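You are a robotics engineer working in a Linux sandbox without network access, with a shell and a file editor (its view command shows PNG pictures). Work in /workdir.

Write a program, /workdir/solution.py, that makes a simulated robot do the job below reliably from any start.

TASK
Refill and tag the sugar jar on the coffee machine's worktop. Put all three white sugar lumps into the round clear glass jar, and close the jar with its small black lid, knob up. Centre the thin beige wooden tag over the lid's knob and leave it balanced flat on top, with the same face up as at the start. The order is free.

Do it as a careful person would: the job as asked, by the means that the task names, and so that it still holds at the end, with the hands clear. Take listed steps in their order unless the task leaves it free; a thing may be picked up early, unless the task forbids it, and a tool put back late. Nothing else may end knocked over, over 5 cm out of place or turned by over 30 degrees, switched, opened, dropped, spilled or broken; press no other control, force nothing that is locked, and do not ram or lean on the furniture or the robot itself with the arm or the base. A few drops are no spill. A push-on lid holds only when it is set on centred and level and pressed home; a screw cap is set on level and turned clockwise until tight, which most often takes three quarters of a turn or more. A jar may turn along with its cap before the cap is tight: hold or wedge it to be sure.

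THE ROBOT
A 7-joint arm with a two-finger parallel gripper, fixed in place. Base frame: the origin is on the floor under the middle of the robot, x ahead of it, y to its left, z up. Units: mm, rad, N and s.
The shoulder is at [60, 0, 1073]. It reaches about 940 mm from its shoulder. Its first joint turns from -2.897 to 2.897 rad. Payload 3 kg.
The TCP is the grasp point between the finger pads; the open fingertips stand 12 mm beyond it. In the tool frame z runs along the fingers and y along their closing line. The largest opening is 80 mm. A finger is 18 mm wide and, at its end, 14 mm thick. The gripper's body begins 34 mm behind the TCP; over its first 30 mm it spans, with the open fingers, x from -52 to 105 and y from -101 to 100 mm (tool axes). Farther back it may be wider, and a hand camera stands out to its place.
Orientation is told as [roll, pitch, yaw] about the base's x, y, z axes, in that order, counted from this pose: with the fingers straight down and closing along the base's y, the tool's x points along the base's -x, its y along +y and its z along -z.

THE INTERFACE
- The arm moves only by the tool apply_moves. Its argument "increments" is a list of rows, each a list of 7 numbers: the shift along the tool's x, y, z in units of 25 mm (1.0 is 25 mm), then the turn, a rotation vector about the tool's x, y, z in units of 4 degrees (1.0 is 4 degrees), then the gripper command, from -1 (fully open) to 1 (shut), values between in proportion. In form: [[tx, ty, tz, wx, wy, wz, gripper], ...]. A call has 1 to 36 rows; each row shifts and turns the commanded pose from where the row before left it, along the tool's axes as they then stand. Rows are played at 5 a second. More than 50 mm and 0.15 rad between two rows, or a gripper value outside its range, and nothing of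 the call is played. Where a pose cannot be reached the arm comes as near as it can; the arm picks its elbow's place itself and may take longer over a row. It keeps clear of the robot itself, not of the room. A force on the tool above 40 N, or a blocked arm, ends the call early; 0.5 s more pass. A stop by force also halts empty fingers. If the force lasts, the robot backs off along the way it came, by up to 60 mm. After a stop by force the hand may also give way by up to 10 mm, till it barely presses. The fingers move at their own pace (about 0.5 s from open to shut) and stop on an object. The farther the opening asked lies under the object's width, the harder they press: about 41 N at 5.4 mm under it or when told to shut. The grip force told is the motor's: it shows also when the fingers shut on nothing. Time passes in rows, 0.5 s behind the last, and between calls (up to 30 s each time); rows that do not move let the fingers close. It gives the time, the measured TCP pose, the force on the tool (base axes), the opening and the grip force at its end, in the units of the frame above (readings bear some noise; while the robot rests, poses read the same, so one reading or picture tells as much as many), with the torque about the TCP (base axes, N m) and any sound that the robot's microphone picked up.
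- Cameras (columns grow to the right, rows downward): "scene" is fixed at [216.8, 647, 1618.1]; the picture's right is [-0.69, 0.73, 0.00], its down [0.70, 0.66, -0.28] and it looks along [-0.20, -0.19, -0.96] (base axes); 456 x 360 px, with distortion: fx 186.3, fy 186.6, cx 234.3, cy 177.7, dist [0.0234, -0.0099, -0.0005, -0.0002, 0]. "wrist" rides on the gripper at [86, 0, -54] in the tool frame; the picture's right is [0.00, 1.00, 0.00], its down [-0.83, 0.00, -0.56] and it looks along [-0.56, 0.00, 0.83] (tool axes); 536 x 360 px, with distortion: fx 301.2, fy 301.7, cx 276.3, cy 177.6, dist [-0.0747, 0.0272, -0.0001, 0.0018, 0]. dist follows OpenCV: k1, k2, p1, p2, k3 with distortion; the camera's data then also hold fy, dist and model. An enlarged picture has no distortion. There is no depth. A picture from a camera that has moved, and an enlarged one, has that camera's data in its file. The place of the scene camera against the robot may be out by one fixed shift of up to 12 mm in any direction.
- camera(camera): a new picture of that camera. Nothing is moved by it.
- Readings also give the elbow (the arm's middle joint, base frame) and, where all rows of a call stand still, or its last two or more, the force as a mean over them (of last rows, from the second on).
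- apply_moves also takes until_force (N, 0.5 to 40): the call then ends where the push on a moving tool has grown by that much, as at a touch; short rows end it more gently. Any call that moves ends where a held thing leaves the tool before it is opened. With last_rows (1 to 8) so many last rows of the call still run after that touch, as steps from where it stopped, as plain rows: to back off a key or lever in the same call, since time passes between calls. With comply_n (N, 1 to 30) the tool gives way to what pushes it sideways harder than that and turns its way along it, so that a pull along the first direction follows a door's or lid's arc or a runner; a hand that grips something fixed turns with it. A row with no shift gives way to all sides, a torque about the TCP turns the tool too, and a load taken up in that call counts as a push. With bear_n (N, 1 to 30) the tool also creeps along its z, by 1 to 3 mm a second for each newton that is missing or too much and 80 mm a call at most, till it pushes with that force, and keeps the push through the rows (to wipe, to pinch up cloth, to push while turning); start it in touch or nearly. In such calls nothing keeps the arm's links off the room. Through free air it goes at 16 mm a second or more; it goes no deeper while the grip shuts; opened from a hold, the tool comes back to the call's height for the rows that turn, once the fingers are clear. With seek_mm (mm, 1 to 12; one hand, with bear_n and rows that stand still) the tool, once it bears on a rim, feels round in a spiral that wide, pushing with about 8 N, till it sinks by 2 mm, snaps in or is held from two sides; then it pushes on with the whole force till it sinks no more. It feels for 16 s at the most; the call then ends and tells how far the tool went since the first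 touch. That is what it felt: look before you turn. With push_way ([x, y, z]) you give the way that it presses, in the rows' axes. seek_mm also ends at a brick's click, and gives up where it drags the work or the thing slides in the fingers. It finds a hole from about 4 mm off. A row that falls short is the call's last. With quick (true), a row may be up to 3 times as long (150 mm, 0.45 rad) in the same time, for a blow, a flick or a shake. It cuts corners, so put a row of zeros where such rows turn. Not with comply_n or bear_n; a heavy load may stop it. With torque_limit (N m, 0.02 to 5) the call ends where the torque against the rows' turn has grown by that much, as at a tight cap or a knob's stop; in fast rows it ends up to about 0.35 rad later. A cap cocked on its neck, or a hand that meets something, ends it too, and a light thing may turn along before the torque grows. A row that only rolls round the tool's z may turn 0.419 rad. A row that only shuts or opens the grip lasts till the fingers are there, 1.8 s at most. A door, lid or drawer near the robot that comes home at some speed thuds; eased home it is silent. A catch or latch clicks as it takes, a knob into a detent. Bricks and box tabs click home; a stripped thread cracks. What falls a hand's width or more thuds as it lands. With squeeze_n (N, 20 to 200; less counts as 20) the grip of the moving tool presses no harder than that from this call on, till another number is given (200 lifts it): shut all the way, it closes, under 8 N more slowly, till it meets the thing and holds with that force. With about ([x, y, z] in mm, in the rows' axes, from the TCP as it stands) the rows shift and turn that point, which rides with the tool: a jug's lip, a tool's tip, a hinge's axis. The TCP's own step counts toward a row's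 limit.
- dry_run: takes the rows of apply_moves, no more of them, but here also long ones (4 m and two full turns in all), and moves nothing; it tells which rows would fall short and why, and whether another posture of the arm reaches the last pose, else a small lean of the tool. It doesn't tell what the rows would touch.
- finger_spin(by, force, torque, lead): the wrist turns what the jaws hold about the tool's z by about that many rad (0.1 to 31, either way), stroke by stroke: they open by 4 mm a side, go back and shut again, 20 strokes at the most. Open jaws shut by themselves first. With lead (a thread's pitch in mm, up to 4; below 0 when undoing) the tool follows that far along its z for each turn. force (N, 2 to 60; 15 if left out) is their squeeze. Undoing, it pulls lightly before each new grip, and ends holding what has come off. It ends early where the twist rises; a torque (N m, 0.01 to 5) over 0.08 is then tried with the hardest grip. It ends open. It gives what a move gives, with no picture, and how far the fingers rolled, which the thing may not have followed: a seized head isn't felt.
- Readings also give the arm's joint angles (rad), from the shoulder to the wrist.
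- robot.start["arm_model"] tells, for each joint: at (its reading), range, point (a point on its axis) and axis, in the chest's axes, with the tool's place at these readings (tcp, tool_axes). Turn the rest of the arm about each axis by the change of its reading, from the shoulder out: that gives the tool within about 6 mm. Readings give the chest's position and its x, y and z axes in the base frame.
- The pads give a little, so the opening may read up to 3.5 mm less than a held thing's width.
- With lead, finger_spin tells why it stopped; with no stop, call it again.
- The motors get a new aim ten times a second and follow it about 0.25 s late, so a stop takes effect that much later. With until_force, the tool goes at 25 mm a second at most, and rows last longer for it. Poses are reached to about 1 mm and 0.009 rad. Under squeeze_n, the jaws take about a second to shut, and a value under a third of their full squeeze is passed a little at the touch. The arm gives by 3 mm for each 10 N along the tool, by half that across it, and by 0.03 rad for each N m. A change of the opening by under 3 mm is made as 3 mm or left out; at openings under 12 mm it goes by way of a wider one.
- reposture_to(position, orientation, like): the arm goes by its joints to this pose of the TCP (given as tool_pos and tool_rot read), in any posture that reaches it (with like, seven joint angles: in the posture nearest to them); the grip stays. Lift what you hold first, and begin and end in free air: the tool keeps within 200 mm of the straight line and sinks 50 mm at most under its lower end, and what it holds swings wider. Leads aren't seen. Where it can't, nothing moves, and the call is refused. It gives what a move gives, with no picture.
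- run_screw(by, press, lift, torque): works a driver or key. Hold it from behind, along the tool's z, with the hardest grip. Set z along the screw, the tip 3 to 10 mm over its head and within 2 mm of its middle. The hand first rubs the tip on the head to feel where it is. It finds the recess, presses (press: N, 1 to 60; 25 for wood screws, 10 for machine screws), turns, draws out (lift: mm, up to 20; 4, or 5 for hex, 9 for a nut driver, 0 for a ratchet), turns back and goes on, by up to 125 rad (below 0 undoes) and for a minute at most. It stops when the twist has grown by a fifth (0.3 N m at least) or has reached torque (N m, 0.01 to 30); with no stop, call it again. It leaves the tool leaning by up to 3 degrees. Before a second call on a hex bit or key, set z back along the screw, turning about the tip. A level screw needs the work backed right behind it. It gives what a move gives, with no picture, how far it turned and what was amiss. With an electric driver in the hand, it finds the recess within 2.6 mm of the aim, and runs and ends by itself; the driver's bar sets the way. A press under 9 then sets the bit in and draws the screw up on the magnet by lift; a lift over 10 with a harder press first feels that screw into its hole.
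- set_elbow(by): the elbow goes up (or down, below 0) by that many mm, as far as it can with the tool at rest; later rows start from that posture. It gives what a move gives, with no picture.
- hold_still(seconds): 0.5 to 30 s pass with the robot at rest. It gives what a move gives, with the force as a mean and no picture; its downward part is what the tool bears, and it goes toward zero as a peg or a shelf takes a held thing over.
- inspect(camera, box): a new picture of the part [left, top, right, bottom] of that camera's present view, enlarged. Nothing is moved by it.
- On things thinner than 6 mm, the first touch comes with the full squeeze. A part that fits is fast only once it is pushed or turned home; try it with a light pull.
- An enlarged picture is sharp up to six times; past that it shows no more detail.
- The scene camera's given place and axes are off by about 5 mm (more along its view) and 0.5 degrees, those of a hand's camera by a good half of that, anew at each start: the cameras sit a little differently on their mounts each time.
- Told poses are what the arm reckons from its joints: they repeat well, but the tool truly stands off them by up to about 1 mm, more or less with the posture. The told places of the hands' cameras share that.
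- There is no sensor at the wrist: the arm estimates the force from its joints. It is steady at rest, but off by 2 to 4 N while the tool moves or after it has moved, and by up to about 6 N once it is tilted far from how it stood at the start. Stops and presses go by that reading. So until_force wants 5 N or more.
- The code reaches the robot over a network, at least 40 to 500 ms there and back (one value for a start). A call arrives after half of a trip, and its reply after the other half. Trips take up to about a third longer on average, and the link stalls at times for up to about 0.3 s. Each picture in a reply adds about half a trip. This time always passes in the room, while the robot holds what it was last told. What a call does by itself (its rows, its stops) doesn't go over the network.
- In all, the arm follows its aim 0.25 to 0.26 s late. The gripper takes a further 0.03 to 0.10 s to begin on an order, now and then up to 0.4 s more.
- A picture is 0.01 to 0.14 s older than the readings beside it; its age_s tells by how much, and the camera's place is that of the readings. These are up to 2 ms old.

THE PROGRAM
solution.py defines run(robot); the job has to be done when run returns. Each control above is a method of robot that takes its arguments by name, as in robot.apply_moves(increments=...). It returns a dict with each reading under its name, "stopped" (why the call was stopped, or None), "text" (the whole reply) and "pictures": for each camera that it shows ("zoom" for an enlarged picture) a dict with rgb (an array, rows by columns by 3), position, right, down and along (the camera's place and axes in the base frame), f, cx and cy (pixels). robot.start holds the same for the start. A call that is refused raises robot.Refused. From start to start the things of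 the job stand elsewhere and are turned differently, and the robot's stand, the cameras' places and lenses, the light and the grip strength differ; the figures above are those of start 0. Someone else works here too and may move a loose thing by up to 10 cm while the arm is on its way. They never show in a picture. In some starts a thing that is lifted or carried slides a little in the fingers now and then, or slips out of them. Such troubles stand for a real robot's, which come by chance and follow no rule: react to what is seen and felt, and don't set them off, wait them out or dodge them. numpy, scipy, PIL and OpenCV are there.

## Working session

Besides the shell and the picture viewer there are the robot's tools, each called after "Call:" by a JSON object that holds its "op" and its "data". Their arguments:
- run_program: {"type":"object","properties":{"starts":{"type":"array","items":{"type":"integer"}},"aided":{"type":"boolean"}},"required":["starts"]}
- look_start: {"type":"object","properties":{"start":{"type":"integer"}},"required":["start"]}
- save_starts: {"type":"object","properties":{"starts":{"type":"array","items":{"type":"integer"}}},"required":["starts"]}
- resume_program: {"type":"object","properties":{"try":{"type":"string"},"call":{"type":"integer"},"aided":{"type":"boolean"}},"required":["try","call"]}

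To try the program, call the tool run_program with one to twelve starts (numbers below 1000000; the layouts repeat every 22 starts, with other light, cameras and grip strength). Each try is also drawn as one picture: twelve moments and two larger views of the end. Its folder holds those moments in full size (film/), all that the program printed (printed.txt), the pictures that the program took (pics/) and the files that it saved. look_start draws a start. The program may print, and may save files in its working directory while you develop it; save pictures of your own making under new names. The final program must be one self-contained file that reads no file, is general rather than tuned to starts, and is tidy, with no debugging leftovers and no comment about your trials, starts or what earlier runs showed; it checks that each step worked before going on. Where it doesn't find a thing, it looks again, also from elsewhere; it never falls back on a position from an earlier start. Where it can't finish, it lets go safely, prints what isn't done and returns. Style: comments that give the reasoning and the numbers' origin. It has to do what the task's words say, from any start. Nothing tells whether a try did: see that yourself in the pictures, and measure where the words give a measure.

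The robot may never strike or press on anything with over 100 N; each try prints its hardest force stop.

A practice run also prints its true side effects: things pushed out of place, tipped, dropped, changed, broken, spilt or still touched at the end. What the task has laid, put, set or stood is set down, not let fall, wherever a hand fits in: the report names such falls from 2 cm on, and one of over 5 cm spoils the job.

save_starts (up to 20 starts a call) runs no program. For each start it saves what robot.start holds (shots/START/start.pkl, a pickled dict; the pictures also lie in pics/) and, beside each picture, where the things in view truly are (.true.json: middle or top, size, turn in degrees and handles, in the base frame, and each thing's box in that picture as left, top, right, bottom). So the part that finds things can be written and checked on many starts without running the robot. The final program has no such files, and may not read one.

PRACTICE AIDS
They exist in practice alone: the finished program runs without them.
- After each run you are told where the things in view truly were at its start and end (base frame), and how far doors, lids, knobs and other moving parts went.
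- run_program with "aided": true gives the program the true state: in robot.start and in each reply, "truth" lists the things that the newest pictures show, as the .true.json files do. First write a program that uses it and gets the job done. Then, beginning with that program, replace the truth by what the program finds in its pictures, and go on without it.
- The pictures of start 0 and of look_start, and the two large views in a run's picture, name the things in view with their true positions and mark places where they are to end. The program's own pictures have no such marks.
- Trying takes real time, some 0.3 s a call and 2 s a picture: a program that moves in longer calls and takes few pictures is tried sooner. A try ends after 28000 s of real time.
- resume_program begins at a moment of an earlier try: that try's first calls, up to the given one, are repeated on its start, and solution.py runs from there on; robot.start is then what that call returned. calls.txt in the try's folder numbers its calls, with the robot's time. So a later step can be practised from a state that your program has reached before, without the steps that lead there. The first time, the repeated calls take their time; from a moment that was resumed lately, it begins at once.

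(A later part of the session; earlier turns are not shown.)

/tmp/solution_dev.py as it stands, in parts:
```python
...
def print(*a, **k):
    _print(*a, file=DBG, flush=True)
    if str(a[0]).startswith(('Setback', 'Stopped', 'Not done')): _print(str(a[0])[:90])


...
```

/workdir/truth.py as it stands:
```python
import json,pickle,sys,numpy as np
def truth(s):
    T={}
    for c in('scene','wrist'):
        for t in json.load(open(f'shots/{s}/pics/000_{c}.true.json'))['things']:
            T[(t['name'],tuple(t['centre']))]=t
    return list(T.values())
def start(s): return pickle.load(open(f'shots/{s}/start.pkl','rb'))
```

```bash
cd /workdir && cat dev/aid.py | head -120; echo ------; cut -c1-220 runs/018_start45/dbg.txt | head -90
```

```text
# ======================= development logging (not part of the final program)
import pickle, time, traceback
np.set_printoptions(precision=1, suppress=True, linewidth=200)
LOG = []
KIND = {'sugar lump': 'lump', 'sugar lump jar': 'jar', 'wooden jar tag': 'tag', 'sugar jar lid': 'lid'}
STATE = {}
DBG = open('dbg.txt', 'w')
_print = print
def print(*a, **k):
    _print(*a, file=DBG, flush=True)
    if str(a[0]).startswith(('Setback', 'Stopped', 'Not done')): _print(str(a[0])[:90])


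class Spy:
    def __init__(s, r): s.r = r; s.start = r.start; s.Refused = r.Refused; s.truth = None; s.n = 0
    def __getattr__(s, name):
        def call(**kw):
            out = getattr(s.r, name)(**kw); s.n += 1
            if name in ('camera', 'inspect'): s.truth = out.get('truth'); s.pic = list(out['pictures'].values())[0]
            elif out.get('stopped') or 'heard' in out['text']:
                print(f'  [{s.n}] stop:', str(out.get('stopped'))[:70], out['tool_pos'], 'w', out['gripper_width'], [l for l in out['text'].split('\n') if 'heard' in l])
            return out
        return call


def show(t, room): return f"{t.kind}{room.local(t.foot)} y{np.degrees(wrap(t.yaw - room.yaw)):.0f} t{np.degrees(t.tilt):.1f} s{t.score:.2f}"
def true_things(T):
    T = T['things'] if isinstance(T, dict) else T
    return [(KIND[t['name']], np.array([*t['centre'][:2], t['foot_top_z'][0]]), t['yaw'], t['tilt']) for t in T or [] if t['name'] in KIND]
def err(job, t):
    c = [x for x in true_things(job.robot.truth) if x[0] == t.kind]
    if not c: return ''
    x = min(c, key=lambda x: np.linalg.norm(x[1] - t.foot))
    return f" err{t.foot - x[1]} truetilt {x[3]}"


_look = Job.look
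def look(self, box=None):
    v = _look(self, box)
    import inspect as I
    who = '/'.join(f.function for f in I.stack()[1:6] if f.function not in ('wrapped', 'work', 'run', '_run'))
    LOG.append(dict(tag=who, pic=v.picture, rd={k: x for k, x in self.arm.reading.items() if k != 'pictures'}, truth=self.robot.truth, mount=self.mount,
                    room=self.room and (self.room.origin.copy(), self.room.yaw), call=self.robot.n, closed=self.closed,
                    things=[(t.kind, t.foot, t.axes, t.size) for t in self.things], held=self.held and (self.held.kind, self.held.foot, self.held.axes, self.held.size)))
    for k, p, yaw, tilt in true_things(self.robot.truth):
        old = STATE.setdefault(k, [])
        if not any(np.linalg.norm(p - o) < 2.5 for o in old):
            if old and not (self.held and self.held.kind == k and np.linalg.norm(p - v.pose[:3]) < 60) and (k != 'lump' or len(old) >= 3):
                print(f'  TRUTH new place: {k} {self.room.local(p)} tilt {tilt} (look {len(LOG) - 1})')
            old.append(p)
        if self.held and self.held.kind == k and np.linalg.norm(p - v.pose[:3]) < 60:
            print(f'  TRUTH in hand: {k} {(p - v.pose[:3]) @ axes_of(v.pose)} tilt {tilt} w {self.arm.opening} (look {len(LOG) - 1})')
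    return v
Job.look = look


def spy(name, after):
    f = getattr(Job, name)
    def wrapped(self, *a, **k):
        out = f(self, *a, **k)
        print(f'[{self.robot.n}|{len(LOG) - 1}|{self.arm.reading["time_s"]:.0f}s] {name}:', after(self, out, *a))
        return out
    setattr(Job, name, wrapped)


def posetxt(j, p): return None if p is None else f"{j.room.local(p[:3])} {np.degrees([wrap(p[3] - j.room.facing), p[4], p[5]])}"
spy('take_stock', lambda j, o, *a: '; '.join(show(t, j.room) for t in j.things))
spy('find_room', lambda j, o: f"{j.room.origin} {np.degrees(j.room.yaw):.2f} mount {j.mount[:3]} {np.degrees(j.mount[3:]).round(2).tolist()}")
spy('confirm', lambda j, o, *a: show(o, j.room) + err(j, o))
spy('approach', lambda j, o, *a: posetxt(j, o.poses[-1]) + f' open {o.opening} q3 {j.arm.joints[2]:.2f}')
spy('take', lambda j, o, t, p: f"{t.kind} w {j.arm.opening}")
spy('measure_jar', lambda j, o, *a: f"{o} " + show(j.jar_things()[-1], j.room) + err(j, j.jar_things()[-1]))
spy('seek_jar', lambda j, o, *a: show(j.jar_things()[-1], j.room) + err(j, j.jar_things()[-1]))
spy('measure_held', lambda j, o, v: f"{j.held.foot @ FINGERS_DOWN} tilt {np.degrees(j.held.tilt):.1f} s{j.held.score:.2f}" + err(j, j.held.carried(ZERO, v.pose)))
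spy('slide_jar', lambda j, o, *a: '')
_rep = Arm.reposture
def reposture(self, like):
    p = self.pose; _rep(self, like); print('reposture', np.round(like, 2).tolist(), self.joints.tolist(), self.pose - p, self.reading.get('stopped'))
Arm.reposture = reposture
spy('put_down', lambda j, o, *a: '')
_match = match_held
def match_held(lid, view):
    f = _match(lid, view); print('   match', (f.foot - lid.foot) @ axes_of(view.pose), f'{np.degrees(turn_vector(f.axes @ lid.axes.T) @ axes_of(view.pose))} {f.score:.2f}'); return f
spy('set_on_jar', lambda j, o, *a: f"{o:.1f}")
def show_truth(robot): return ''
_run = run
def run(robot):
    try: _run(Spy(robot))
    except Exception: print(traceback.format_exc()); _print('EXCEPTION')
    finally: pickle.dump(LOG, open('log.pkl', 'wb')); print('cpu', time.process_time()); print('END', show_truth(robot))
------
[12|3|19s] take_stock: jar[-179.4  -84.3   -0. ] y0 t0.0 s1.00; lid[257.1   1.5   8. ] y45 t0.0 s1.49; coaster[257.3   2.9  -0. ] y0 t0.0 s0.70; tag[ 99.6 -72.5   0. ] y131 t0.0 s0.90; lump[-273.1  -36.1   -0. ] y52 t0.0
[21|6|37s] take_stock: jar[-178.2  -81.7    0. ] y-0 t0.0 s1.00; lid[260.1   0.6   8. ] y45 t0.0 s1.53; coaster[260.5   1.4  -0. ] y-0 t0.0 s0.93; tag[102.9 -73.9   0. ] y131 t0.0 s1.00; lump[   8.7 -103.3    0. ] y15 t0
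[21|6|37s] find_room: [387.  530.2 914.9] -45.01 mount [-0.9 41.6 94.2] [0.07, 0.35, -0.21]
[24|6|73s] approach: [-273.6  -32.2   16.5] [-120.1  -11.5    0. ] open 30 q3 0.37
Setback: the lump is no longer where it was.
[38|10|96s] take_stock: jar[-178.4  -81.7    0. ] y0 t0.0 s1.00; lid[260.1  -0.1   8. ] y45 t0.0 s1.51; coaster[260.3   1.4  -0. ] y0 t0.0 s0.88; tag[102.6 -74.1   0. ] y131 t0.0 s1.00; lump[   8.5 -103.2    0. ] y14 t0.
reposture [1.18, -0.6, 0.0, 2.26, 0.0, 1.47, 0.25] [1.108, -0.579, 0.054, 2.26, 0.024, 1.463, 0.361] [-0.3 -0.2  0.3  0.   0.   0. ] None
[45|11|119s] approach: [-273.7  -32.3   16.5] [-117.9  -11.5    0. ] open 30 q3 0.05
[47|12|120s] confirm: lump[-272.3  -32.5   -0. ] y-32 t0.0 s1.00 err[-1.5 -0.2 -0.1] truetilt 0
[57|13|137s] confirm: lump[-271.8  -32.5   -0. ] y-32 t0.0 s1.00 err[-1.2 -0.6 -0.1] truetilt 0
[64|13|151s] take: lump w 15.5
[66|13|161s] approach: [-178.4  -81.7   83. ] [0. 0. 0.] open 30 q3 -0.50
  TRUTH in hand: lump [ 1.3 -0.1 21.3] tilt 12 w 15.1 (look 14)
[68|14|162s] measure_jar: True jar[-178.   -80.7    0. ] y0 t0.0 s1.00 err[ 0.1 -0.  -0.1] truetilt 0
  TRUTH in hand: lump [ 1.1 -0.4 22.1] tilt 12 w 15.1 (look 15)
[74|15|169s] measure_jar: True jar[-177.9  -80.7    0. ] y0 t0.0 s1.00 err[ 0.1 -0.1 -0.1] truetilt 0
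[80|15|187s] approach: [-154.5   26.9   15. ] [-166.7    0.     0. ] open 30 q3 -0.05
  TRUTH new place: lump [-163.2  -95.6    6.1] tilt 90 (look 16)
Setback: the lump is no longer where it was.
[94|19|209s] take_stock: jar[-178.7  -81.8    0. ] y0 t0.0 s1.00; lid[260.3   0.1   8. ] y45 t0.0 s1.52; coaster[260.2   1.2  -0. ] y0 t0.0 s0.81; tag[102.7 -74.    0. ] y131 t0.0 s1.00; lump[   8.7 -103.2    0. ] y14 t0
[96|19|221s] approach: [-154.5   26.9   15. ] [-54.2   0.    0. ] open 30 q3 0.06
[98|20|222s] confirm: lump[-154.5   27.7    0. ] y19 t0.0 s1.00 err[-0.6  0.  -0.1] truetilt 0
[102|21|230s] confirm: lump[-154.2   27.8   -0. ] y20 t0.0 s1.00 err[-0.3 -0.1 -0.1] truetilt 0
Setback: the hand's way is no longer clear.
[113|24|251s] take_stock: jar[-178.7  -81.8    0. ] y-0 t0.0 s1.00; lid[260.5  -0.    8. ] y45 t0.0 s1.53; coaster[260.4   1.   -0. ] y0 t0.0 s0.84; tag[102.8 -74.1   0. ] y131 t0.0 s1.00; lump[   8.6 -103.3    0. ] y14 
[115|24|263s] approach: [-154.5   26.9   15. ] [-53.8   0.    0. ] open 30 q3 0.07
[117|25|264s] confirm: lump[-154.2   27.8    0. ] y19 t0.0 s1.00 err[-0.3 -0.1 -0.1] truetilt 0
[123|26|273s] confirm: lump[-154.    27.7   -0. ] y21 t0.0 s1.00 err[-0.3 -0.3 -0.1] truetilt 0
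Setback: the hand's way is no longer clear.
[134|29|294s] take_stock: jar[-178.5  -82.     0. ] y0 t0.0 s1.00; lid[260.3  -0.3   8. ] y45 t0.0 s1.51; coaster[260.3   0.9  -0. ] y0 t0.0 s0.81; tag[102.6 -73.9   0. ] y131 t0.0 s1.00; lump[   8.7 -103.6    0. ] y13 t
[136|29|307s] approach: [-154.4   26.6   15. ] [-53.2   0.    0. ] open 30 q3 0.13
[138|30|308s] confirm: lump[-154.2   27.7    0. ] y19 t0.0 s1.00 err[-0.5 -0.2 -0.1] truetilt 0
[144|31|317s] confirm: lump[-154.    27.8   -0. ] y20 t0.0 s1.00 err[-0.2 -0.3 -0.1] truetilt 0
Setback: the hand's way is no longer clear.
[155|34|338s] take_stock: jar[-178.6  -81.8    0. ] y0 t0.0 s1.00; lid[260.2  -0.1   8. ] y45 t0.0 s1.52; coaster[260.2   1.   -0. ] y0 t0.0 s0.83; tag[102.5 -73.7   0. ] y131 t0.0 s1.00; lump[   8.8 -103.4    0. ] y14 t
[157|34|348s] approach: [-154.2   26.9   15. ] [-54.3   0.    0. ] open 30 q3 0.10
[159|35|349s] confirm: lump[-154.4   27.7    0. ] y20 t0.0 s1.00 err[-0.6 -0.1 -0.1] truetilt 0
[165|36|358s] confirm: lump[-154.2   27.6   -0. ] y21 t0.0 s1.00 err[-0.5 -0.3 -0.1] truetilt 0
Setback: the hand's way is no longer clear.
[176|39|379s] take_stock: jar[-178.5  -81.8    0. ] y-0 t0.0 s1.00; lid[260.3  -0.3   8. ] y45 t0.0 s1.53; coaster[260.3   0.9  -0. ] y0 t0.0 s0.81; tag[102.9 -74.1   0. ] y131 t0.0 s1.00; lump[   8.8 -103.4    0. ] y14 
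[178|39|392s] approach: [-155.    26.4   15.8] [-53.1  -5.7   0. ] open 30 q3 0.13
[180|40|393s] confirm: lump[-154.4   27.5   -0. ] y20 t0.0 s1.00 err[-0.7 -0.2 -0.1] truetilt 0
[186|41|403s] confirm: lump[-154.    27.8   -0. ] y20 t0.0 s1.00 err[-0.3 -0.2 -0.1] truetilt 0
Setback: the hand's way is no longer clear.
[197|44|422s] take_stock: jar[-178.5  -81.9    0. ] y-0 t0.0 s1.00; lid[260.2   0.1   8. ] y45 t0.0 s1.55; coaster[260.3   1.1  -0. ] y0 t0.0 s0.85; tag[102.7 -74.    0. ] y132 t0.0 s1.00; lump[   8.9 -103.4    0. ] y14 
[199|44|436s] approach: [-155.    26.1   15.8] [-54.7  -5.7   0. ] open 30 q3 0.19
[201|45|437s] confirm: lump[-154.3   27.6    0. ] y20 t0.0 s1.00 err[-0.6 -0.1 -0.1] truetilt 0
[207|46|446s] confirm: lump[-154.3   27.8   -0. ] y21 t0.0 s1.00 err[-0.4 -0.1 -0.1] truetilt 0
Setback: the hand's way is no longer clear.
[218|49|466s] take_stock: jar[-178.6  -81.7    0. ] y0 t0.0 s1.00; lid[260.1  -0.1   8. ] y45 t0.0 s1.53; coaster[260.1   1.1  -0. ] y0 t0.0 s0.84; tag[102.6 -73.8   0. ] y131 t0.0 s0.98; lump[   8.6 -103.3    0. ] y14 t
[220|49|480s] approach: [260.1  -0.1  40. ] [0. 0. 0.] open 36 q3 -0.15
[222|50|481s] confirm: lid[260.7   0.5   8. ] y45 t0.0 s1.53 err[-1.3  0.2 -0.1] truetilt 0
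[228|51|489s] confirm: lid[260.6   1.3   8. ] y45 t0.0 s1.43 err[-0.9  0.8 -0.1] truetilt 0
[235|51|501s] take: lid w 17.3
[237|51|511s] approach: [-178.7  -80.6  120.3] [ 0.  -0.1  0.2] open 36 q3 0.20
  TRUTH in hand: lid [ 0.4 -0.1 32.3] tilt 0 w 16.9 (look 52)
[239|52|512s] measure_jar: True jar[-178.3  -81.2    0. ] y-0 t0.0 s1.00 err[-0.5 -0.1 -0.1] truetilt 0
   match [1.  0.  0.5] [0.  1.9 0. ] 0.50
[239|52|512s] measure_held: [ 1.2  0.  31.3] tilt 0.2 s0.00 err[-0.6 -0.4  1. ] truetilt 0
  TRUTH in hand: lid [ 0.1 -0.2 31.6] tilt 0 w 16.9 (look 53)
   match [0.2 0.  0.8] [-0.   0.9  0. ] 0.52
[245|53|520s] measure_held: [ 1.2  0.  31.3] tilt 0.2 s0.00 err[-0.9 -0.6  0.3] truetilt 0
  [246] stop: stopped in row 11: the force on the tool changed by as much as was ask [204.1, 600.2, 1035.7] w 16.9 []
[246|53|524s] set_on_jar: 0.5
  TRUTH new place: lid [-178.8  -80.1   89.1] tilt 0 (look 54)
[251|54|530s] measure_jar: True lid[-179.   -81.3   89. ] y45 t0.0 s0.68 err[-1.  -0.7 -0.1] truetilt 0
[253|54|536s] approach: [102.6 -73.8  15. ] [41.1  0.   0. ] open 62 q3 -0.01
[255|55|537s] confirm: tag[102.7 -74.1   0. ] y131 t0.0 s1.00 err[-0.8  0.2 -0.1] truetilt 0
[261|56|546s] confirm: tag[102.6 -73.8   0. ] y131 t0.0 s1.00 err[-0.7  0.5 -0.1] truetilt 0
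  [270] stop: stopped in row 5: the force on the tool changed by as much as was aske [407.4, 405.7, 926.9] w 61.9 []
[272|56|562s] take: tag w 47.2
[273|56|565s] approach: [217.5 -19.2  20. ] [115.4  -0.2   0.1] open 62 q3 0.09
  TRUTH in hand: tag [ 1.   0.2 11.8] tilt 0 w 47.2 (look 57)
   match [ 0.7  0.  -0.7] [0. 0. 0.] 0.56
[275|57|566s] measure_held: [ 1.   0.  11.3] tilt 0.2 s0.00 err[0.1 0.2 0.5] truetilt 0
[275|57|566s] confirm: coaster[261.2   1.4  -0. ] y0 t0.0 s0.82
  [280] stop: stopped in row 6: the force on the tool changed by as much as was aske [527.7, 362.3, 935.0] w 47.2 []
[284|57|585s] approach: [206.2 -25.   15. ] [115.6   0.    0. ] open 56 q3 0.09
  TRUTH new place: tag [219.3 -18.5   8.1] tilt 0 (look 58)
[286|58|586s] confirm: tag[218.1 -19.1   8. ] y-155 t0.0 s1.00 err[-1.3  0.4 -0.1] truetilt 0
[292|59|596s] confirm: tag[217.4 -19.6   8. ] y-154 t0.0 s1.00 err[-2.2  0.6 -0.1] truetilt 0
[299|59|609s] take: tag w 47.2
[301|59|620s] approach: [-179.   -67.3  131.1] [ 0.  -0.  -0.1] open 62 q3 0.67
  TRUTH in hand: tag [14.7 -0.9  5.7] tilt 0 w 47.2 (look 60)
[303|60|621s] measure_jar: True lid[-179.   -81.4   89. ] y45 t0.0 s1.00 err[-1.1 -0.8 -0.1] truetilt 0
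   match [ 1.4 -0.  -0.2] [0. 0. 0.] 0.55
[303|60|621s] measure_held: [15.4 -0.   5.9] tilt 0.1 s0.00 err[-1.2  0.2 -0.2] truetilt 0
  TRUTH in hand: tag [14.4 -0.2  6.5] tilt 0 w 47.2 (look 61)
   match [0. 0. 0.] [0. 0. 0.] 0.55
[309|61|627s] measure_held: [15.4 -0.   5.9] tilt 0.1 s0.00 err[-0.8 -0.6  0.6] truetilt 0
```

View /workdir/runs/018_start45/film.png

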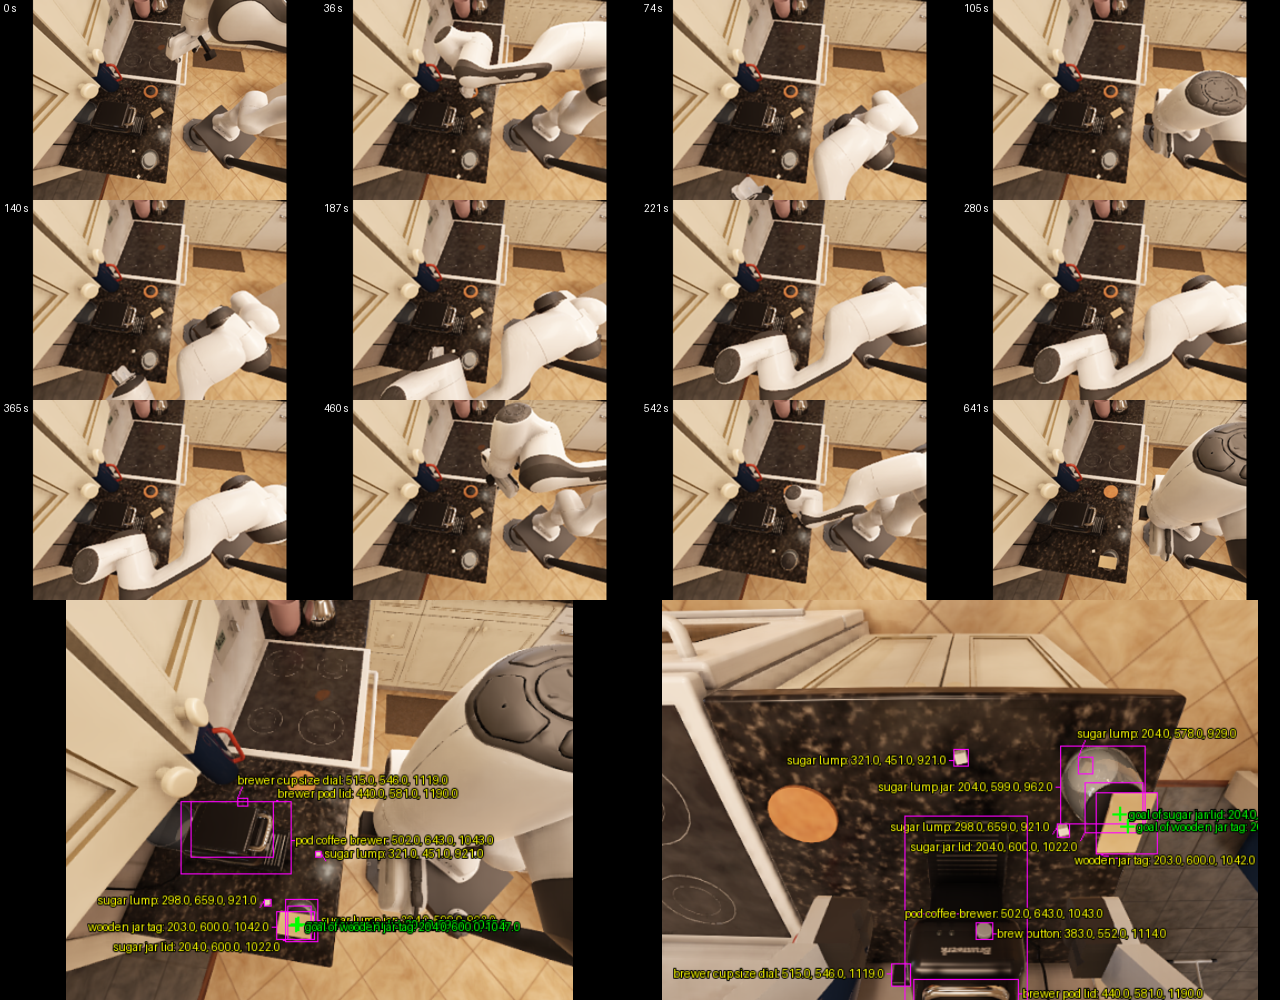

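```bash
cd /workdir && cat dev/lib.py dev/t31.py; grep -n "take_stock" runs/018_start45/dbg.txt | sed 's/.*tag\[[^;]*;//' | head -8
```

```text
import sys,time,pickle,glob; sys.path.insert(0,'dev'); sys.path.insert(0,'.')
from truth import *
exec(''.join(open(f).read() for f in sorted(glob.glob('src/*.py'))))
np.set_printoptions(precision=2,suppress=True,linewidth=200)
KIND={'sugar lump':'lump','sugar lump jar':'jar','wooden jar tag':'tag','sugar jar lid':'lid'}
def tthings(T):
    T=T['things'] if isinstance(T,dict) else T
    return [Thing(KIND[t['name']],[*t['centre'][:2],t['foot_top_z'][0]],turn(UP*np.radians(t['yaw']))) for t in T if t['name'] in KIND]
def world(s):
    T=[]
    for k in (s%22,s%22+22):
        try:
            for n in tthings(truth(k)):
                if not any(o.kind==n.kind and o.apart(n)<4 for o in T): T.append(n)
        except FileNotFoundError: pass
    lid=[t for t in T if t.kind=='lid'][0]
    room=Room(np.r_[lid.foot[:2],915]+lid.axes@[-260,0,0],lid.yaw)
    return room,T+[Thing('coaster',[*lid.foot[:2],915])]
def load(run):
    L=pickle.load(open(f'runs/{run}/log.pkl','rb')); return L
def mkview(l,mount=None): return View(l['pic'],pose_of(l['rd']),l['rd']['gripper_width'],l['mount'] if mount is None else mount)
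def lroom(l): return Room(*l['room'])
def mkview(l,mount=None): return View(l['pic'],pose_of(l['rd']),l['rd']['gripper_width'],mount)
def recal(L):
    S=[l for l in L if 'find_room' in l['tag'] and 'look_round' in l['tag']]
    V=[mkview(l) for l in S]; room=lroom(L[-1]); room.origin[2]=915
    m,room.origin[2]=calibrate(V,room); room,_=find_grille(V,room,90,np.arange(-.03,.03,.003),.5); return m,room,V
def nearest(l,t):
    c=[x for x in tthings(l['truth']) if x.kind==t.kind]; return min(c,key=lambda x:x.apart(t)) if c else None
import sys; A=sys.argv[1:]; sys.argv=sys.argv[:1]
exec(open('dev/lib.py').read())
L=load(A[0]); ims=[]
for k in map(int,A[1:]):
    l=L[k]; v=mkview(l,l['mount']); im=v.picture['rgb'].copy()
    im=cv2.resize(np.uint8(255*(im/255.)**.7),None,fx=1.3,fy=1.3)
    if l['held']:
        h=Thing(*l['held']).carried(ZERO,v.pose)
        for p in v.project(h.placed(h.corners())): cv2.circle(im,tuple(((p+.5)*1.3).astype(int)),2,(0,255,0),-1)
    cv2.putText(im,str(k),(5,20),0,.7,(255,255,0),2); ims.append(im)
while len(ims)%2: ims.append(ims[0]*0)
cv2.imwrite('/tmp/o.png',np.vstack([np.hstack(ims[i:i+2]) for i in range(0,len(ims),2)])[...,::-1])
 lump[-273.1  -36.1   -0. ] y52 t0.0 s1.00; lump[   7.2 -102.7    0. ] y11 t0.0 s0.96; lump[-155.7   26.8    0. ] y12 t0.0 s0.90
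 lump[   8.7 -103.3    0. ] y15 t0.0 s1.00; lump[-154.3   27.1    0. ] y17 t0.0 s1.00; lump[-272.2  -33.    -0. ] y-30 t0.0 s1.00
 lump[   8.5 -103.2    0. ] y14 t0.0 s1.00; lump[-154.5   26.9    0. ] y13 t0.0 s1.00; lump[-272.3  -33.    -0. ] y-28 t0.0 s1.00
 lump[   8.7 -103.2    0. ] y14 t0.0 s1.00; lump[-154.5   26.9    0. ] y13 t0.0 s1.00
 lump[   8.6 -103.3    0. ] y14 t0.0 s1.00; lump[-154.5   26.9    0. ] y13 t0.0 s1.00
 lump[   8.7 -103.6    0. ] y13 t0.0 s1.00; lump[-154.4   26.6    0. ] y14 t0.0 s1.00
 lump[   8.8 -103.4    0. ] y14 t0.0 s1.00; lump[-154.2   26.9    0. ] y13 t0.0 s1.00
 lump[   8.8 -103.4    0. ] y14 t0.0 s1.00; lump[-154.4   26.8    0. ] y14 t0.0 s1.00
```

```bash
cd /workdir && grep -v "TRUTH in hand\|   match" runs/018_start54/dbg.txt | cut -c1-200 | head -90
```

```text
[29|10|44s] take_stock: jar[-175.8  -96.6   -0. ] y-0 t0.0 s1.00; lid[262.7  -0.8   8. ] y45 t0.0 s1.46; coaster[262.9   1.2  -0. ] y-0 t0.0 s0.84; tag[ 210.1 -144.7   -0. ] y170 t0.0 s0.87; lump[-223
[35|12|60s] take_stock: jar[-174.9  -95.9    0. ] y0 t0.0 s1.00; lid[259.8   0.1   8. ] y45 t0.0 s1.52; coaster[260.8   1.3   0. ] y0 t0.0 s0.92; tag[ 209.1 -144.1    0. ] y170 t0.0 s0.99; lump[-53.7 
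[35|12|60s] find_room: [494.6 565.3 914.7] -45.18 mount [ 0.4 39.1 91.1] [-0.08, -0.07, -0.15]
[37|12|86s] approach: [-55.2 -73.4  16.6] [106.5  11.5   0. ] open 30 q3 -0.13
[39|13|87s] confirm: lump[-53.8 -72.9   0. ] y16 t0.0 s0.97 err[ 0.   0.1 -0.3] truetilt 0
[45|14|96s] confirm: lump[-53.6 -72.8   0. ] y16 t0.0 s1.00 err[ 0.2  0.  -0.3] truetilt 0
[52|14|109s] take: lump w 15.2
[53|14|116s] approach: [-174.9  -95.9   83. ] [0. 0. 0.] open 30 q3 -0.20
[55|15|117s] measure_jar: True jar[-175.1  -96.1    0. ] y0 t0.0 s1.00 err[ 0.1 -0.2 -0.3] truetilt 0
[61|16|123s] measure_jar: True jar[-174.6  -95.9    0. ] y0 t0.0 s0.95 err[ 0.6 -0.4 -0.3] truetilt 0
[67|16|142s] approach: [-221.4   48.7   16.5] [-157.7   11.5    0. ] open 30 q3 0.34
  TRUTH new place: lump [-164.   -86.     6.3] tilt 180 (look 17)
[69|17|143s] confirm: lump[-221.4   49.3    0. ] y33 t0.0 s0.73 err[ 0.6 -0.9 -0.3] truetilt 0
[75|18|152s] confirm: lump[-222.3   49.6    0. ] y37 t0.0 s1.00 err[ 0.1 -0.1 -0.3] truetilt 0
[82|18|166s] take: lump w 15.2
[83|18|174s] approach: [-174.6  -95.9   83. ] [0. 0. 0.] open 30 q3 -0.19
[85|19|175s] measure_jar: True jar[-174.5  -96.3    0. ] y0 t0.0 s1.00 err[ 0.3  0.2 -0.3] truetilt 0
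[91|20|181s] measure_jar: True jar[-174.6  -95.8    0. ] y0 t0.0 s0.98 err[ 0.6  0.6 -0.3] truetilt 0
[97|20|194s] approach: [  41.3 -122.6   15. ] [23.1  0.   0. ] open 30 q3 -0.27
  TRUTH new place: lump [-176.8  -74.8    6.3] tilt 180 (look 21)
  TRUTH new place: lump [-154.8  -91.     6.3] tilt 180 (look 21)
[99|21|195s] confirm: lump[  41.6 -122.2    0. ] y24 t0.0 s1.00 err[ 0.2 -0.4 -0.3] truetilt 0
[105|22|204s] confirm: lump[  41.2 -122.     0. ] y24 t0.0 s1.00 err[ 0.1  0.1 -0.3] truetilt 0
[110|22|215s] take: lump w 15.6
[111|22|219s] approach: [-174.6  -95.8   83. ] [0. 0. 0.] open 30 q3 -0.22
[113|23|220s] measure_jar: True jar[-174.6  -95.9    0. ] y0 t0.0 s0.97 err[ 0.6 -0.4 -0.3] truetilt 0
[119|24|227s] measure_jar: True jar[-174.6  -95.6    0. ] y0 t0.0 s0.95 err[ 0.8 -0.3 -0.3] truetilt 0
  TRUTH new place: lump [-174.6  -96.7    6.3] tilt 0 (look 25)
[132|27|248s] take_stock: jar[-174.6  -96.4   -0. ] y0 t0.0 s0.99; lid[260.5  -0.    8. ] y45 t0.0 s1.42; coaster[260.8   1.5   0. ] y0 t0.0 s0.90; tag[ 209.5 -144.4    0. ] y170 t0.0 s0.98
[134|27|261s] approach: [260.5  -0.   40. ] [0. 0. 0.] open 36 q3 -0.44
[136|28|262s] confirm: lid[260.    0.3   8. ] y45 t0.0 s1.52 err[-0.9 -0.9 -0.3] truetilt 0
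[142|29|271s] confirm: lid[260.    1.4   8. ] y45 t0.0 s1.44 err[-0.2 -0.1 -0.3] truetilt 0
[149|29|283s] take: lid w 17.1
[151|29|292s] approach: [-174.4  -96.4  120.7] [ 0.   0.1 -0.2] open 36 q3 -0.26
[153|30|293s] measure_jar: True jar[-174.5  -96.5   -0. ] y0 t0.0 s1.00 err[ 0.2  0.1 -0.3] truetilt 0
[153|30|293s] measure_held: [-0.   0.  31.7] tilt 0.2 s0.00 err[-0.4  0.6  0.4] truetilt 0
[159|31|301s] measure_held: [-0.   0.  31.7] tilt 0.2 s0.00 err[0.2 0.3 0.3] truetilt 0
  [160] stop: stopped in row 12: the force on the tool changed by as much as was ask [303.7, 620.8, 1036.0] w 17.1 []
[160|31|305s] set_on_jar: 0.6
  TRUTH new place: lid [-173.9  -96.    89.3] tilt 0 (look 32)
[165|32|311s] measure_jar: True lid[-174.1  -96.5   89. ] y45 t0.0 s0.62 err[-0.5 -0.2 -0.3] truetilt 0
[167|32|317s] approach: [ 209.5 -144.4   15. ] [80.  0.  0.] open 62 q3 -0.34
[169|33|318s] confirm: tag[ 208.6 -143.9    0. ] y170 t0.0 s1.00 err[-0.4 -0.1 -0.3] truetilt 0
[175|34|327s] confirm: tag[ 208.3 -144.     0. ] y170 t0.0 s1.00 err[-0.6  0.  -0.3] truetilt 0
  [182] stop: stopped in row 5: the force on the tool changed by as much as was aske [538.9, 316.5, 926.9] w 62.3 []
[184|34|341s] take: tag w 47.1
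[185|34|345s] approach: [245.  -43.4  20.2] [160.6   0.   -0. ] open 62 q3 -0.18
[187|35|346s] measure_held: [-0.  -0.  12.1] tilt 0.9 s0.00 err[-0.4 -0.1 -0.4] truetilt 0
[187|35|346s] confirm: coaster[260.3   1.5  -0. ] y-0 t0.0 s0.61
  [192] stop: stopped in row 6: the force on the tool changed by as much as was aske [636.7, 361.4, 934.9] w 47.1 []
[196|35|365s] approach: [240.2 -56.   15. ] [160.7   0.    0. ] open 56 q3 -0.13
  TRUTH new place: tag [244.5 -42.3   8.3] tilt 0 (look 36)
[198|36|366s] confirm: tag[245.1 -42.7   8. ] y-110 t0.0 s1.00 err[ 0.2 -0.7 -0.3] truetilt 0
[204|37|375s] confirm: tag[244.4 -43.9   8. ] y-110 t0.0 s0.91 err[-1.2 -1.  -0.3] truetilt 0
[211|37|388s] take: tag w 47.5
  [212] stop: stopped in row 4: the held thing left the tool; the commanded pose is  [591.2, 324.0, 1063.4] w 13.3 ['heard: thud']
Setback: the arm stopped in row 4: the held thing left the tool; the commanded pose is now the measured one.
  TRUTH new place: tag [243.2 -69.2   0.3] tilt 7 (look 38)
[223|40|408s] take_stock: jar[-173.7  -96.4   -0. ] y45 t0.0 s0.00; lid[-173.7  -96.4   89. ] y45 t0.0 s0.78; coaster[260.9   1.3  -0. ] y0 t0.0 s0.75; tag[244.5 -69.8   6. ] y70 t9.1 s1.00
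[226|40|426s] approach: [244.5 -69.8  21. ] [159.5   0.    0. ] open 62 q3 0.07
[228|41|427s] confirm: tag[243.5 -69.6   6.1] y70 t9.1 s0.99 err[-0.1 -0.5  5.8] truetilt 7
[234|42|437s] confirm: tag[242.8 -70.    6.1] y70 t9.1 s0.92 err[-0.9 -0.2  5.8] truetilt 7
[245|42|452s] take: tag w 47.5
[246|42|453s] approach: [250.7 -43.9  14.9] [167.   -9.    1.4] open 62 q3 0.08
[248|43|454s] measure_held: [ 0.8 -0.   7.8] tilt 7.3 s0.00 err[-0.9 -0.   2.3] truetilt 3
[248|43|454s] confirm: coaster[260.    1.8  -0. ] y0 t0.0 s0.81
  [253] stop: stopped in row 4: the force on the tool passed its limit at 40 N (the  [639.3, 356.9, 937.0] w 47.5 []
Setback: the arm stopped in row 4: the force on the tool passed its limit at 40 N (the readings are from after the stop); the commanded pose is now the measured one.
  [255] stop: stopped in row 16: the held thing left the tool; the commanded pose is [648.9, 360.1, 1011.1] w 35.3 []
Setback: the arm stopped in row 16: the held thing left the tool; the commanded pose is now the measured one.
  TRUTH new place: tag [251.6 -36.6   8.3] tilt 0 (look 44)
[266|46|487s] take_stock: jar[-173.6  -96.4   -0. ] y45 t0.0 s0.00; lid[-173.6  -96.4   89. ] y45 t0.0 s0.79; coaster[260.6   1.   -0. ] y0 t0.0 s0.76; tag[252.4 -38.1   8.8] y79 t1.7 s1.00
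[269|46|504s] approach: [248.1 -59.7  15.8] [168.9   0.    0. ] open 56 q3 0.05
[271|47|506s] confirm: tag[251.9 -37.2   8.8] y78 t1.7 s1.00 err[-0.2 -0.6  0.5] truetilt 0
[277|48|515s] confirm: tag[251.1 -37.3   8.8] y79 t1.7 s0.73 err[-0.8 -0.1  0.5] truetilt 0
[282|48|526s] take: tag w 47.5
  [283] stop: stopped in row 6: the held thing left the tool; the commanded pose is  [577.3, 298.0, 1062.1] w 35.7 ['heard: thud']
Setback: the arm stopped in row 6: the held thing left the tool; the commanded pose is now the measured one.
  TRUTH new place: tag [251.8 -87.5   0.3] tilt 6 (look 49)
[294|51|546s] take_stock: jar[-173.8  -96.4   -0. ] y45 t0.0 s0.00; lid[-173.8  -96.4   89. ] y45 t0.0 s0.77; coaster[260.6   0.9  -0. ] y-0 t0.0 s0.74; tag[251.8 -88.4   5.8] y80 t8.2 s1.00; lump[226
[307|55|581s] take_stock: jar[-174.1  -96.2   -0. ] y45 t0.0 s0.00; lid[-174.1  -96.2   89. ] y45 t0.0 s0.84; coaster[260.6   1.2  -0. ] y0 t0.0 s0.76; tag[251.8 -88.1   5.9] y79 t6.9 s1.00; lump[274.
reposture [0.99, -0.4, 0.0, 2.05, 0.0, 1.44, 0.01] [0.93, -0.328, 0.049, 2.053, 0.021, 1.414, 0.187] [ 0.3  0.5  0.1  0.  -0.   0. ] None
[313|56|613s] approach: [251.8 -88.1  20.9] [169.3   0.    0. ] open 62 q3 -0.27
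[315|57|614s] confirm: tag[251.6 -87.2   5.9] y79 t6.9 s0.95 err[0.1 0.4 5.6] truetilt 6
[321|58|624s] confirm: tag[251.4 -88.    5.9] y79 t6.9 s0.63 err[-0.6 -0.   5.6] truetilt 6
[332|58|638s] take: tag w 47.5
[333|58|641s] approach: [221.8 -23.9  14.4] [122.8  -7.    1.2] open 62 q3 -0.31
[335|59|642s] measure_held: [ 1.6 -0.   7.1] tilt 6.1 s0.00 err[0.4 0.4 1.3] truetilt 1
[335|59|642s] confirm: coaster[260.7   1.8  -0. ] y-0 t0.0 s0.89
  [340] stop: stopped in row 5: the force on the tool changed by as much as was aske [632.7, 392.2, 936.3] w 47.5 []
```

```bash
cd /workdir && sed -n 246,257p runs/018_start54/calls.txt | cut -c1-260; python3 dev/t31.py 018_start45 7 16 20 21; cp /tmp/o.png /tmp/o1.png; python3 dev/t31.py 018_start54 41 43 47 59
```

```text
246 453.1 s apply_moves
247 454.2 s hold_still
248 454.3 s camera
249 457.6 s apply_moves
250 458.8 s hold_still
251 459.6 s apply_moves
252 460.7 s hold_still
253 462.1 s apply_moves
254 463.2 s hold_still
255 466.7 s apply_moves
256 467.8 s hold_still
257 470.6 s apply_moves
```

View /tmp/o1.png

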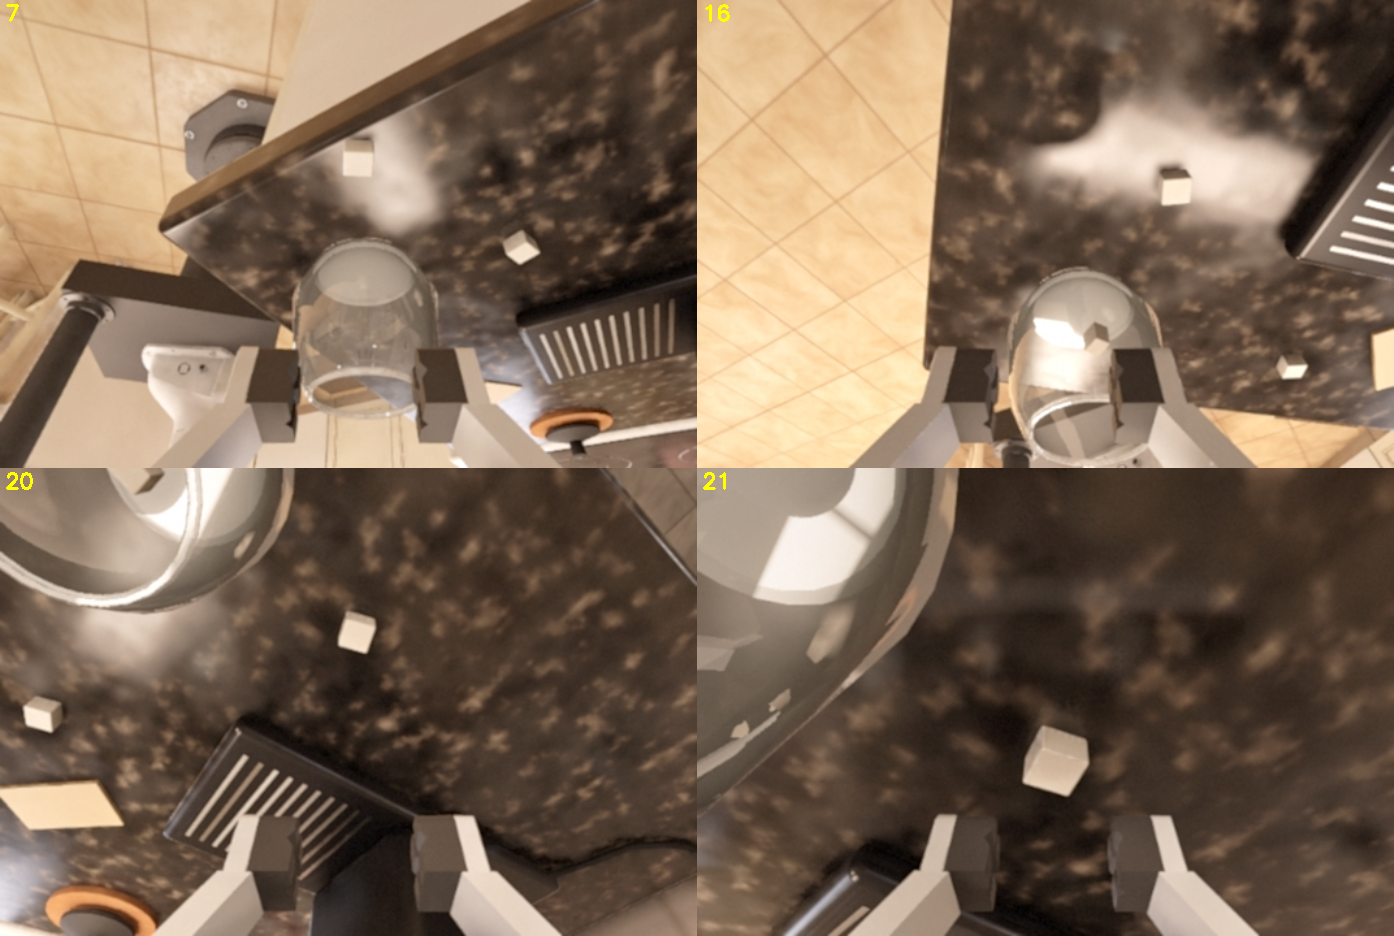

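View /tmp/o.png

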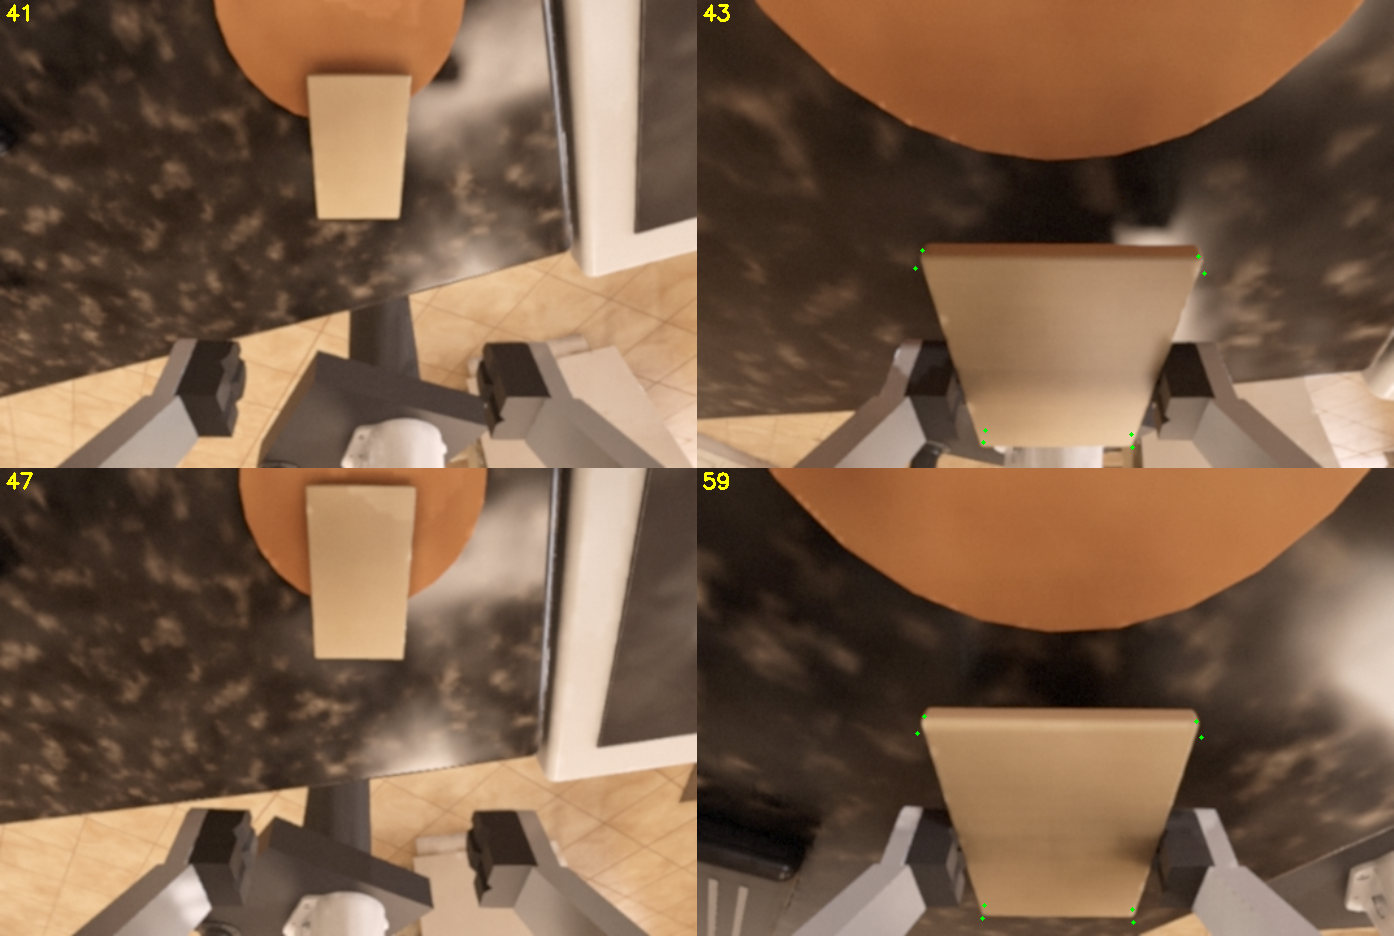

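```bash
cd /workdir && for d in runs/01[0-8]_start*; do [ -f $d/dbg.txt ] && python3 - $d <<'E'
import sys,re
L=open(sys.argv[1]+'/dbg.txt').read().split('\n'); kind='?'
for i,l in enumerate(L):
    m=re.search(r'(confirm|take): (lump|lid|tag)',l)
    if m: kind=m.group(2)
    if 'left the tool' in l and 'stop:' in l or 'slipped out' in l:
        nxt=[x.strip()[17:60] for x in L[i:i+8] if 'TRUTH new' in x]
        prev=[x for x in L[:i] if x.startswith('[')][-1]
        print(sys.argv[1][5:],kind,'| after',prev[:40],'|',re.sub(r'.*pose is ','',l)[:60],'|',nxt)
E
done
```

```text
010_start10 tag | after [173|34|361s] confirm: tag[ 209.2 -143.9 | [539.1, 316.1, 1027.0] w 42.2 [] | ['tag [ 210.7 -138.8   -0.4] tilt 0 (look 35)']
010_start10 tag | after [222|39|456s] take: tag w 47.0 |  [425.9, 468.1, 1064.2] w 26.2 ['heard: thud'] | ['tag [  51.5 -123.    -0.4] tilt 0 (look 40)']
010_start10 tag | after [244|44|497s] confirm: tag[  50.5 -122.9 | [441.9, 443.9, 1049.3] w 34.1 ['heard: thud'] | ['tag [  45.9 -124.4   -0.4] tilt 0 (look 45)']
011_start19 lid | after [105|23|182s] approach: [-233.3  -97.6   |  [225.3, 626.9, 988.8] w 0.0 [] | []
013_start6 tag | after [242|44|486s] measure_jar: True lid[-193 | [650.3, 496.4, 1071.3] w 25.4 [] | ['tag [-200.2  165.6  124.6] tilt 0 (look 45)']
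014_start6 tag | after [252|43|496s] take: tag w 47.0 | [590.1, 386.4, 1082.0] w 18.9 ['heard: thud'] | ['tag [-156.7   12.7   -0.3] tilt 0 (look 44)']
015_start55 lid | after [141|26|244s] confirm: lid[259.7  -0.2   |  [643.3, 347.1, 987.1] w 0.0 [] | []
015_start55 tag | after [210|36|354s] take: tag w 47.1 | [359.2, 449.0, 1079.8] w 30.8 [] | ['tag [ 337.2 -221.2 -916.1] tilt 67 (look 37']
015_start58 lid | after [121|22|218s] confirm: lid[260.4   1.6   |  [573.0, 347.2, 985.7] w 0.0 [] | ['lid [265.6  -1.5   8. ] tilt 0 (look 23)']
015_start58 tag | after [190|32|337s] take: tag w 47.2 | [164.8, 579.4, 1076.7] w 29.9 ['heard: thud'] | ['tag [-158.9 -125.2   -0. ] tilt 0 (look 33)', 'lump [-235.3 -119.8    6. ] tilt 0 (look 37', 'jar [-237.5 -106.3   -0. ] tilt 0 (look 37)', 'lump [-216.3  -90.7    6. ] tilt 180 (look ']
015_start65 tag | after [163|28|367s] confirm: tag[145.5 -19.2   | [463.2, 329.0, 1061.0] w 24.0 ['heard: thud'] | ['tag [145.6 -90.1  -0.9] tilt 0 (look 29)']
017_start3 tag | after [71|12|128s] take: tag w 47.0 |  [587.4, 266.1, 956.3] w 35.3 [] | ['tag [229.6 -94.1   0.3] tilt 0 (look 13)']
018_start53 tag | after [172|26|319s] take: tag w 47.1 |  [578.6, 423.2, 957.9] w 0.0 [] | ['tag [157.  -44.1  -0.1] tilt 0 (look 27)']
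018_start53 tag | after [225|34|413s] confirm: tag[216.8 -17.9   |  [610.1, 408.6, 1005.8] w 0.0 [] | ['tag [209.3 -19.9  -0.1] tilt 10 (look 35)']
018_start54 tag | after [211|37|388s] take: tag w 47.5 |  [591.2, 324.0, 1063.4] w 13.3 ['heard: thud'] | ['tag [243.2 -69.2   0.3] tilt 7 (look 38)']
018_start54 tag | after [248|43|454s] confirm: coaster[260.    1 | [648.9, 360.1, 1011.1] w 35.3 [] | ['tag [251.6 -36.6   8.3] tilt 0 (look 44)']
018_start54 tag | after [282|48|526s] take: tag w 47.5 |  [577.3, 298.0, 1062.1] w 35.7 ['heard: thud'] | ['tag [251.8 -87.5   0.3] tilt 6 (look 49)']
018_start55 tag | after [180|31|314s] take: tag w 47.1 | [529.8, 302.6, 958.3] w 25.3 [] | ['tag [ 212.1 -114.6   -0.5] tilt 0 (look 32)']
018_start61 tag | after [201|41|389s] confirm: tag[149.2 -24.6   | [495.3, 357.7, 950.6] w 35.3 [] | ['tag [149.2 -96.6  -0.3] tilt 0 (look 42)', 'tag [ 237.6 -115.5   -0.3] tilt 0 (look 47)']
018_start61 tag | after [287|55|552s] confirm: tag[252.3 -44.8   |  [592.9, 311.9, 1027.8] w 31.4 [] | []
```

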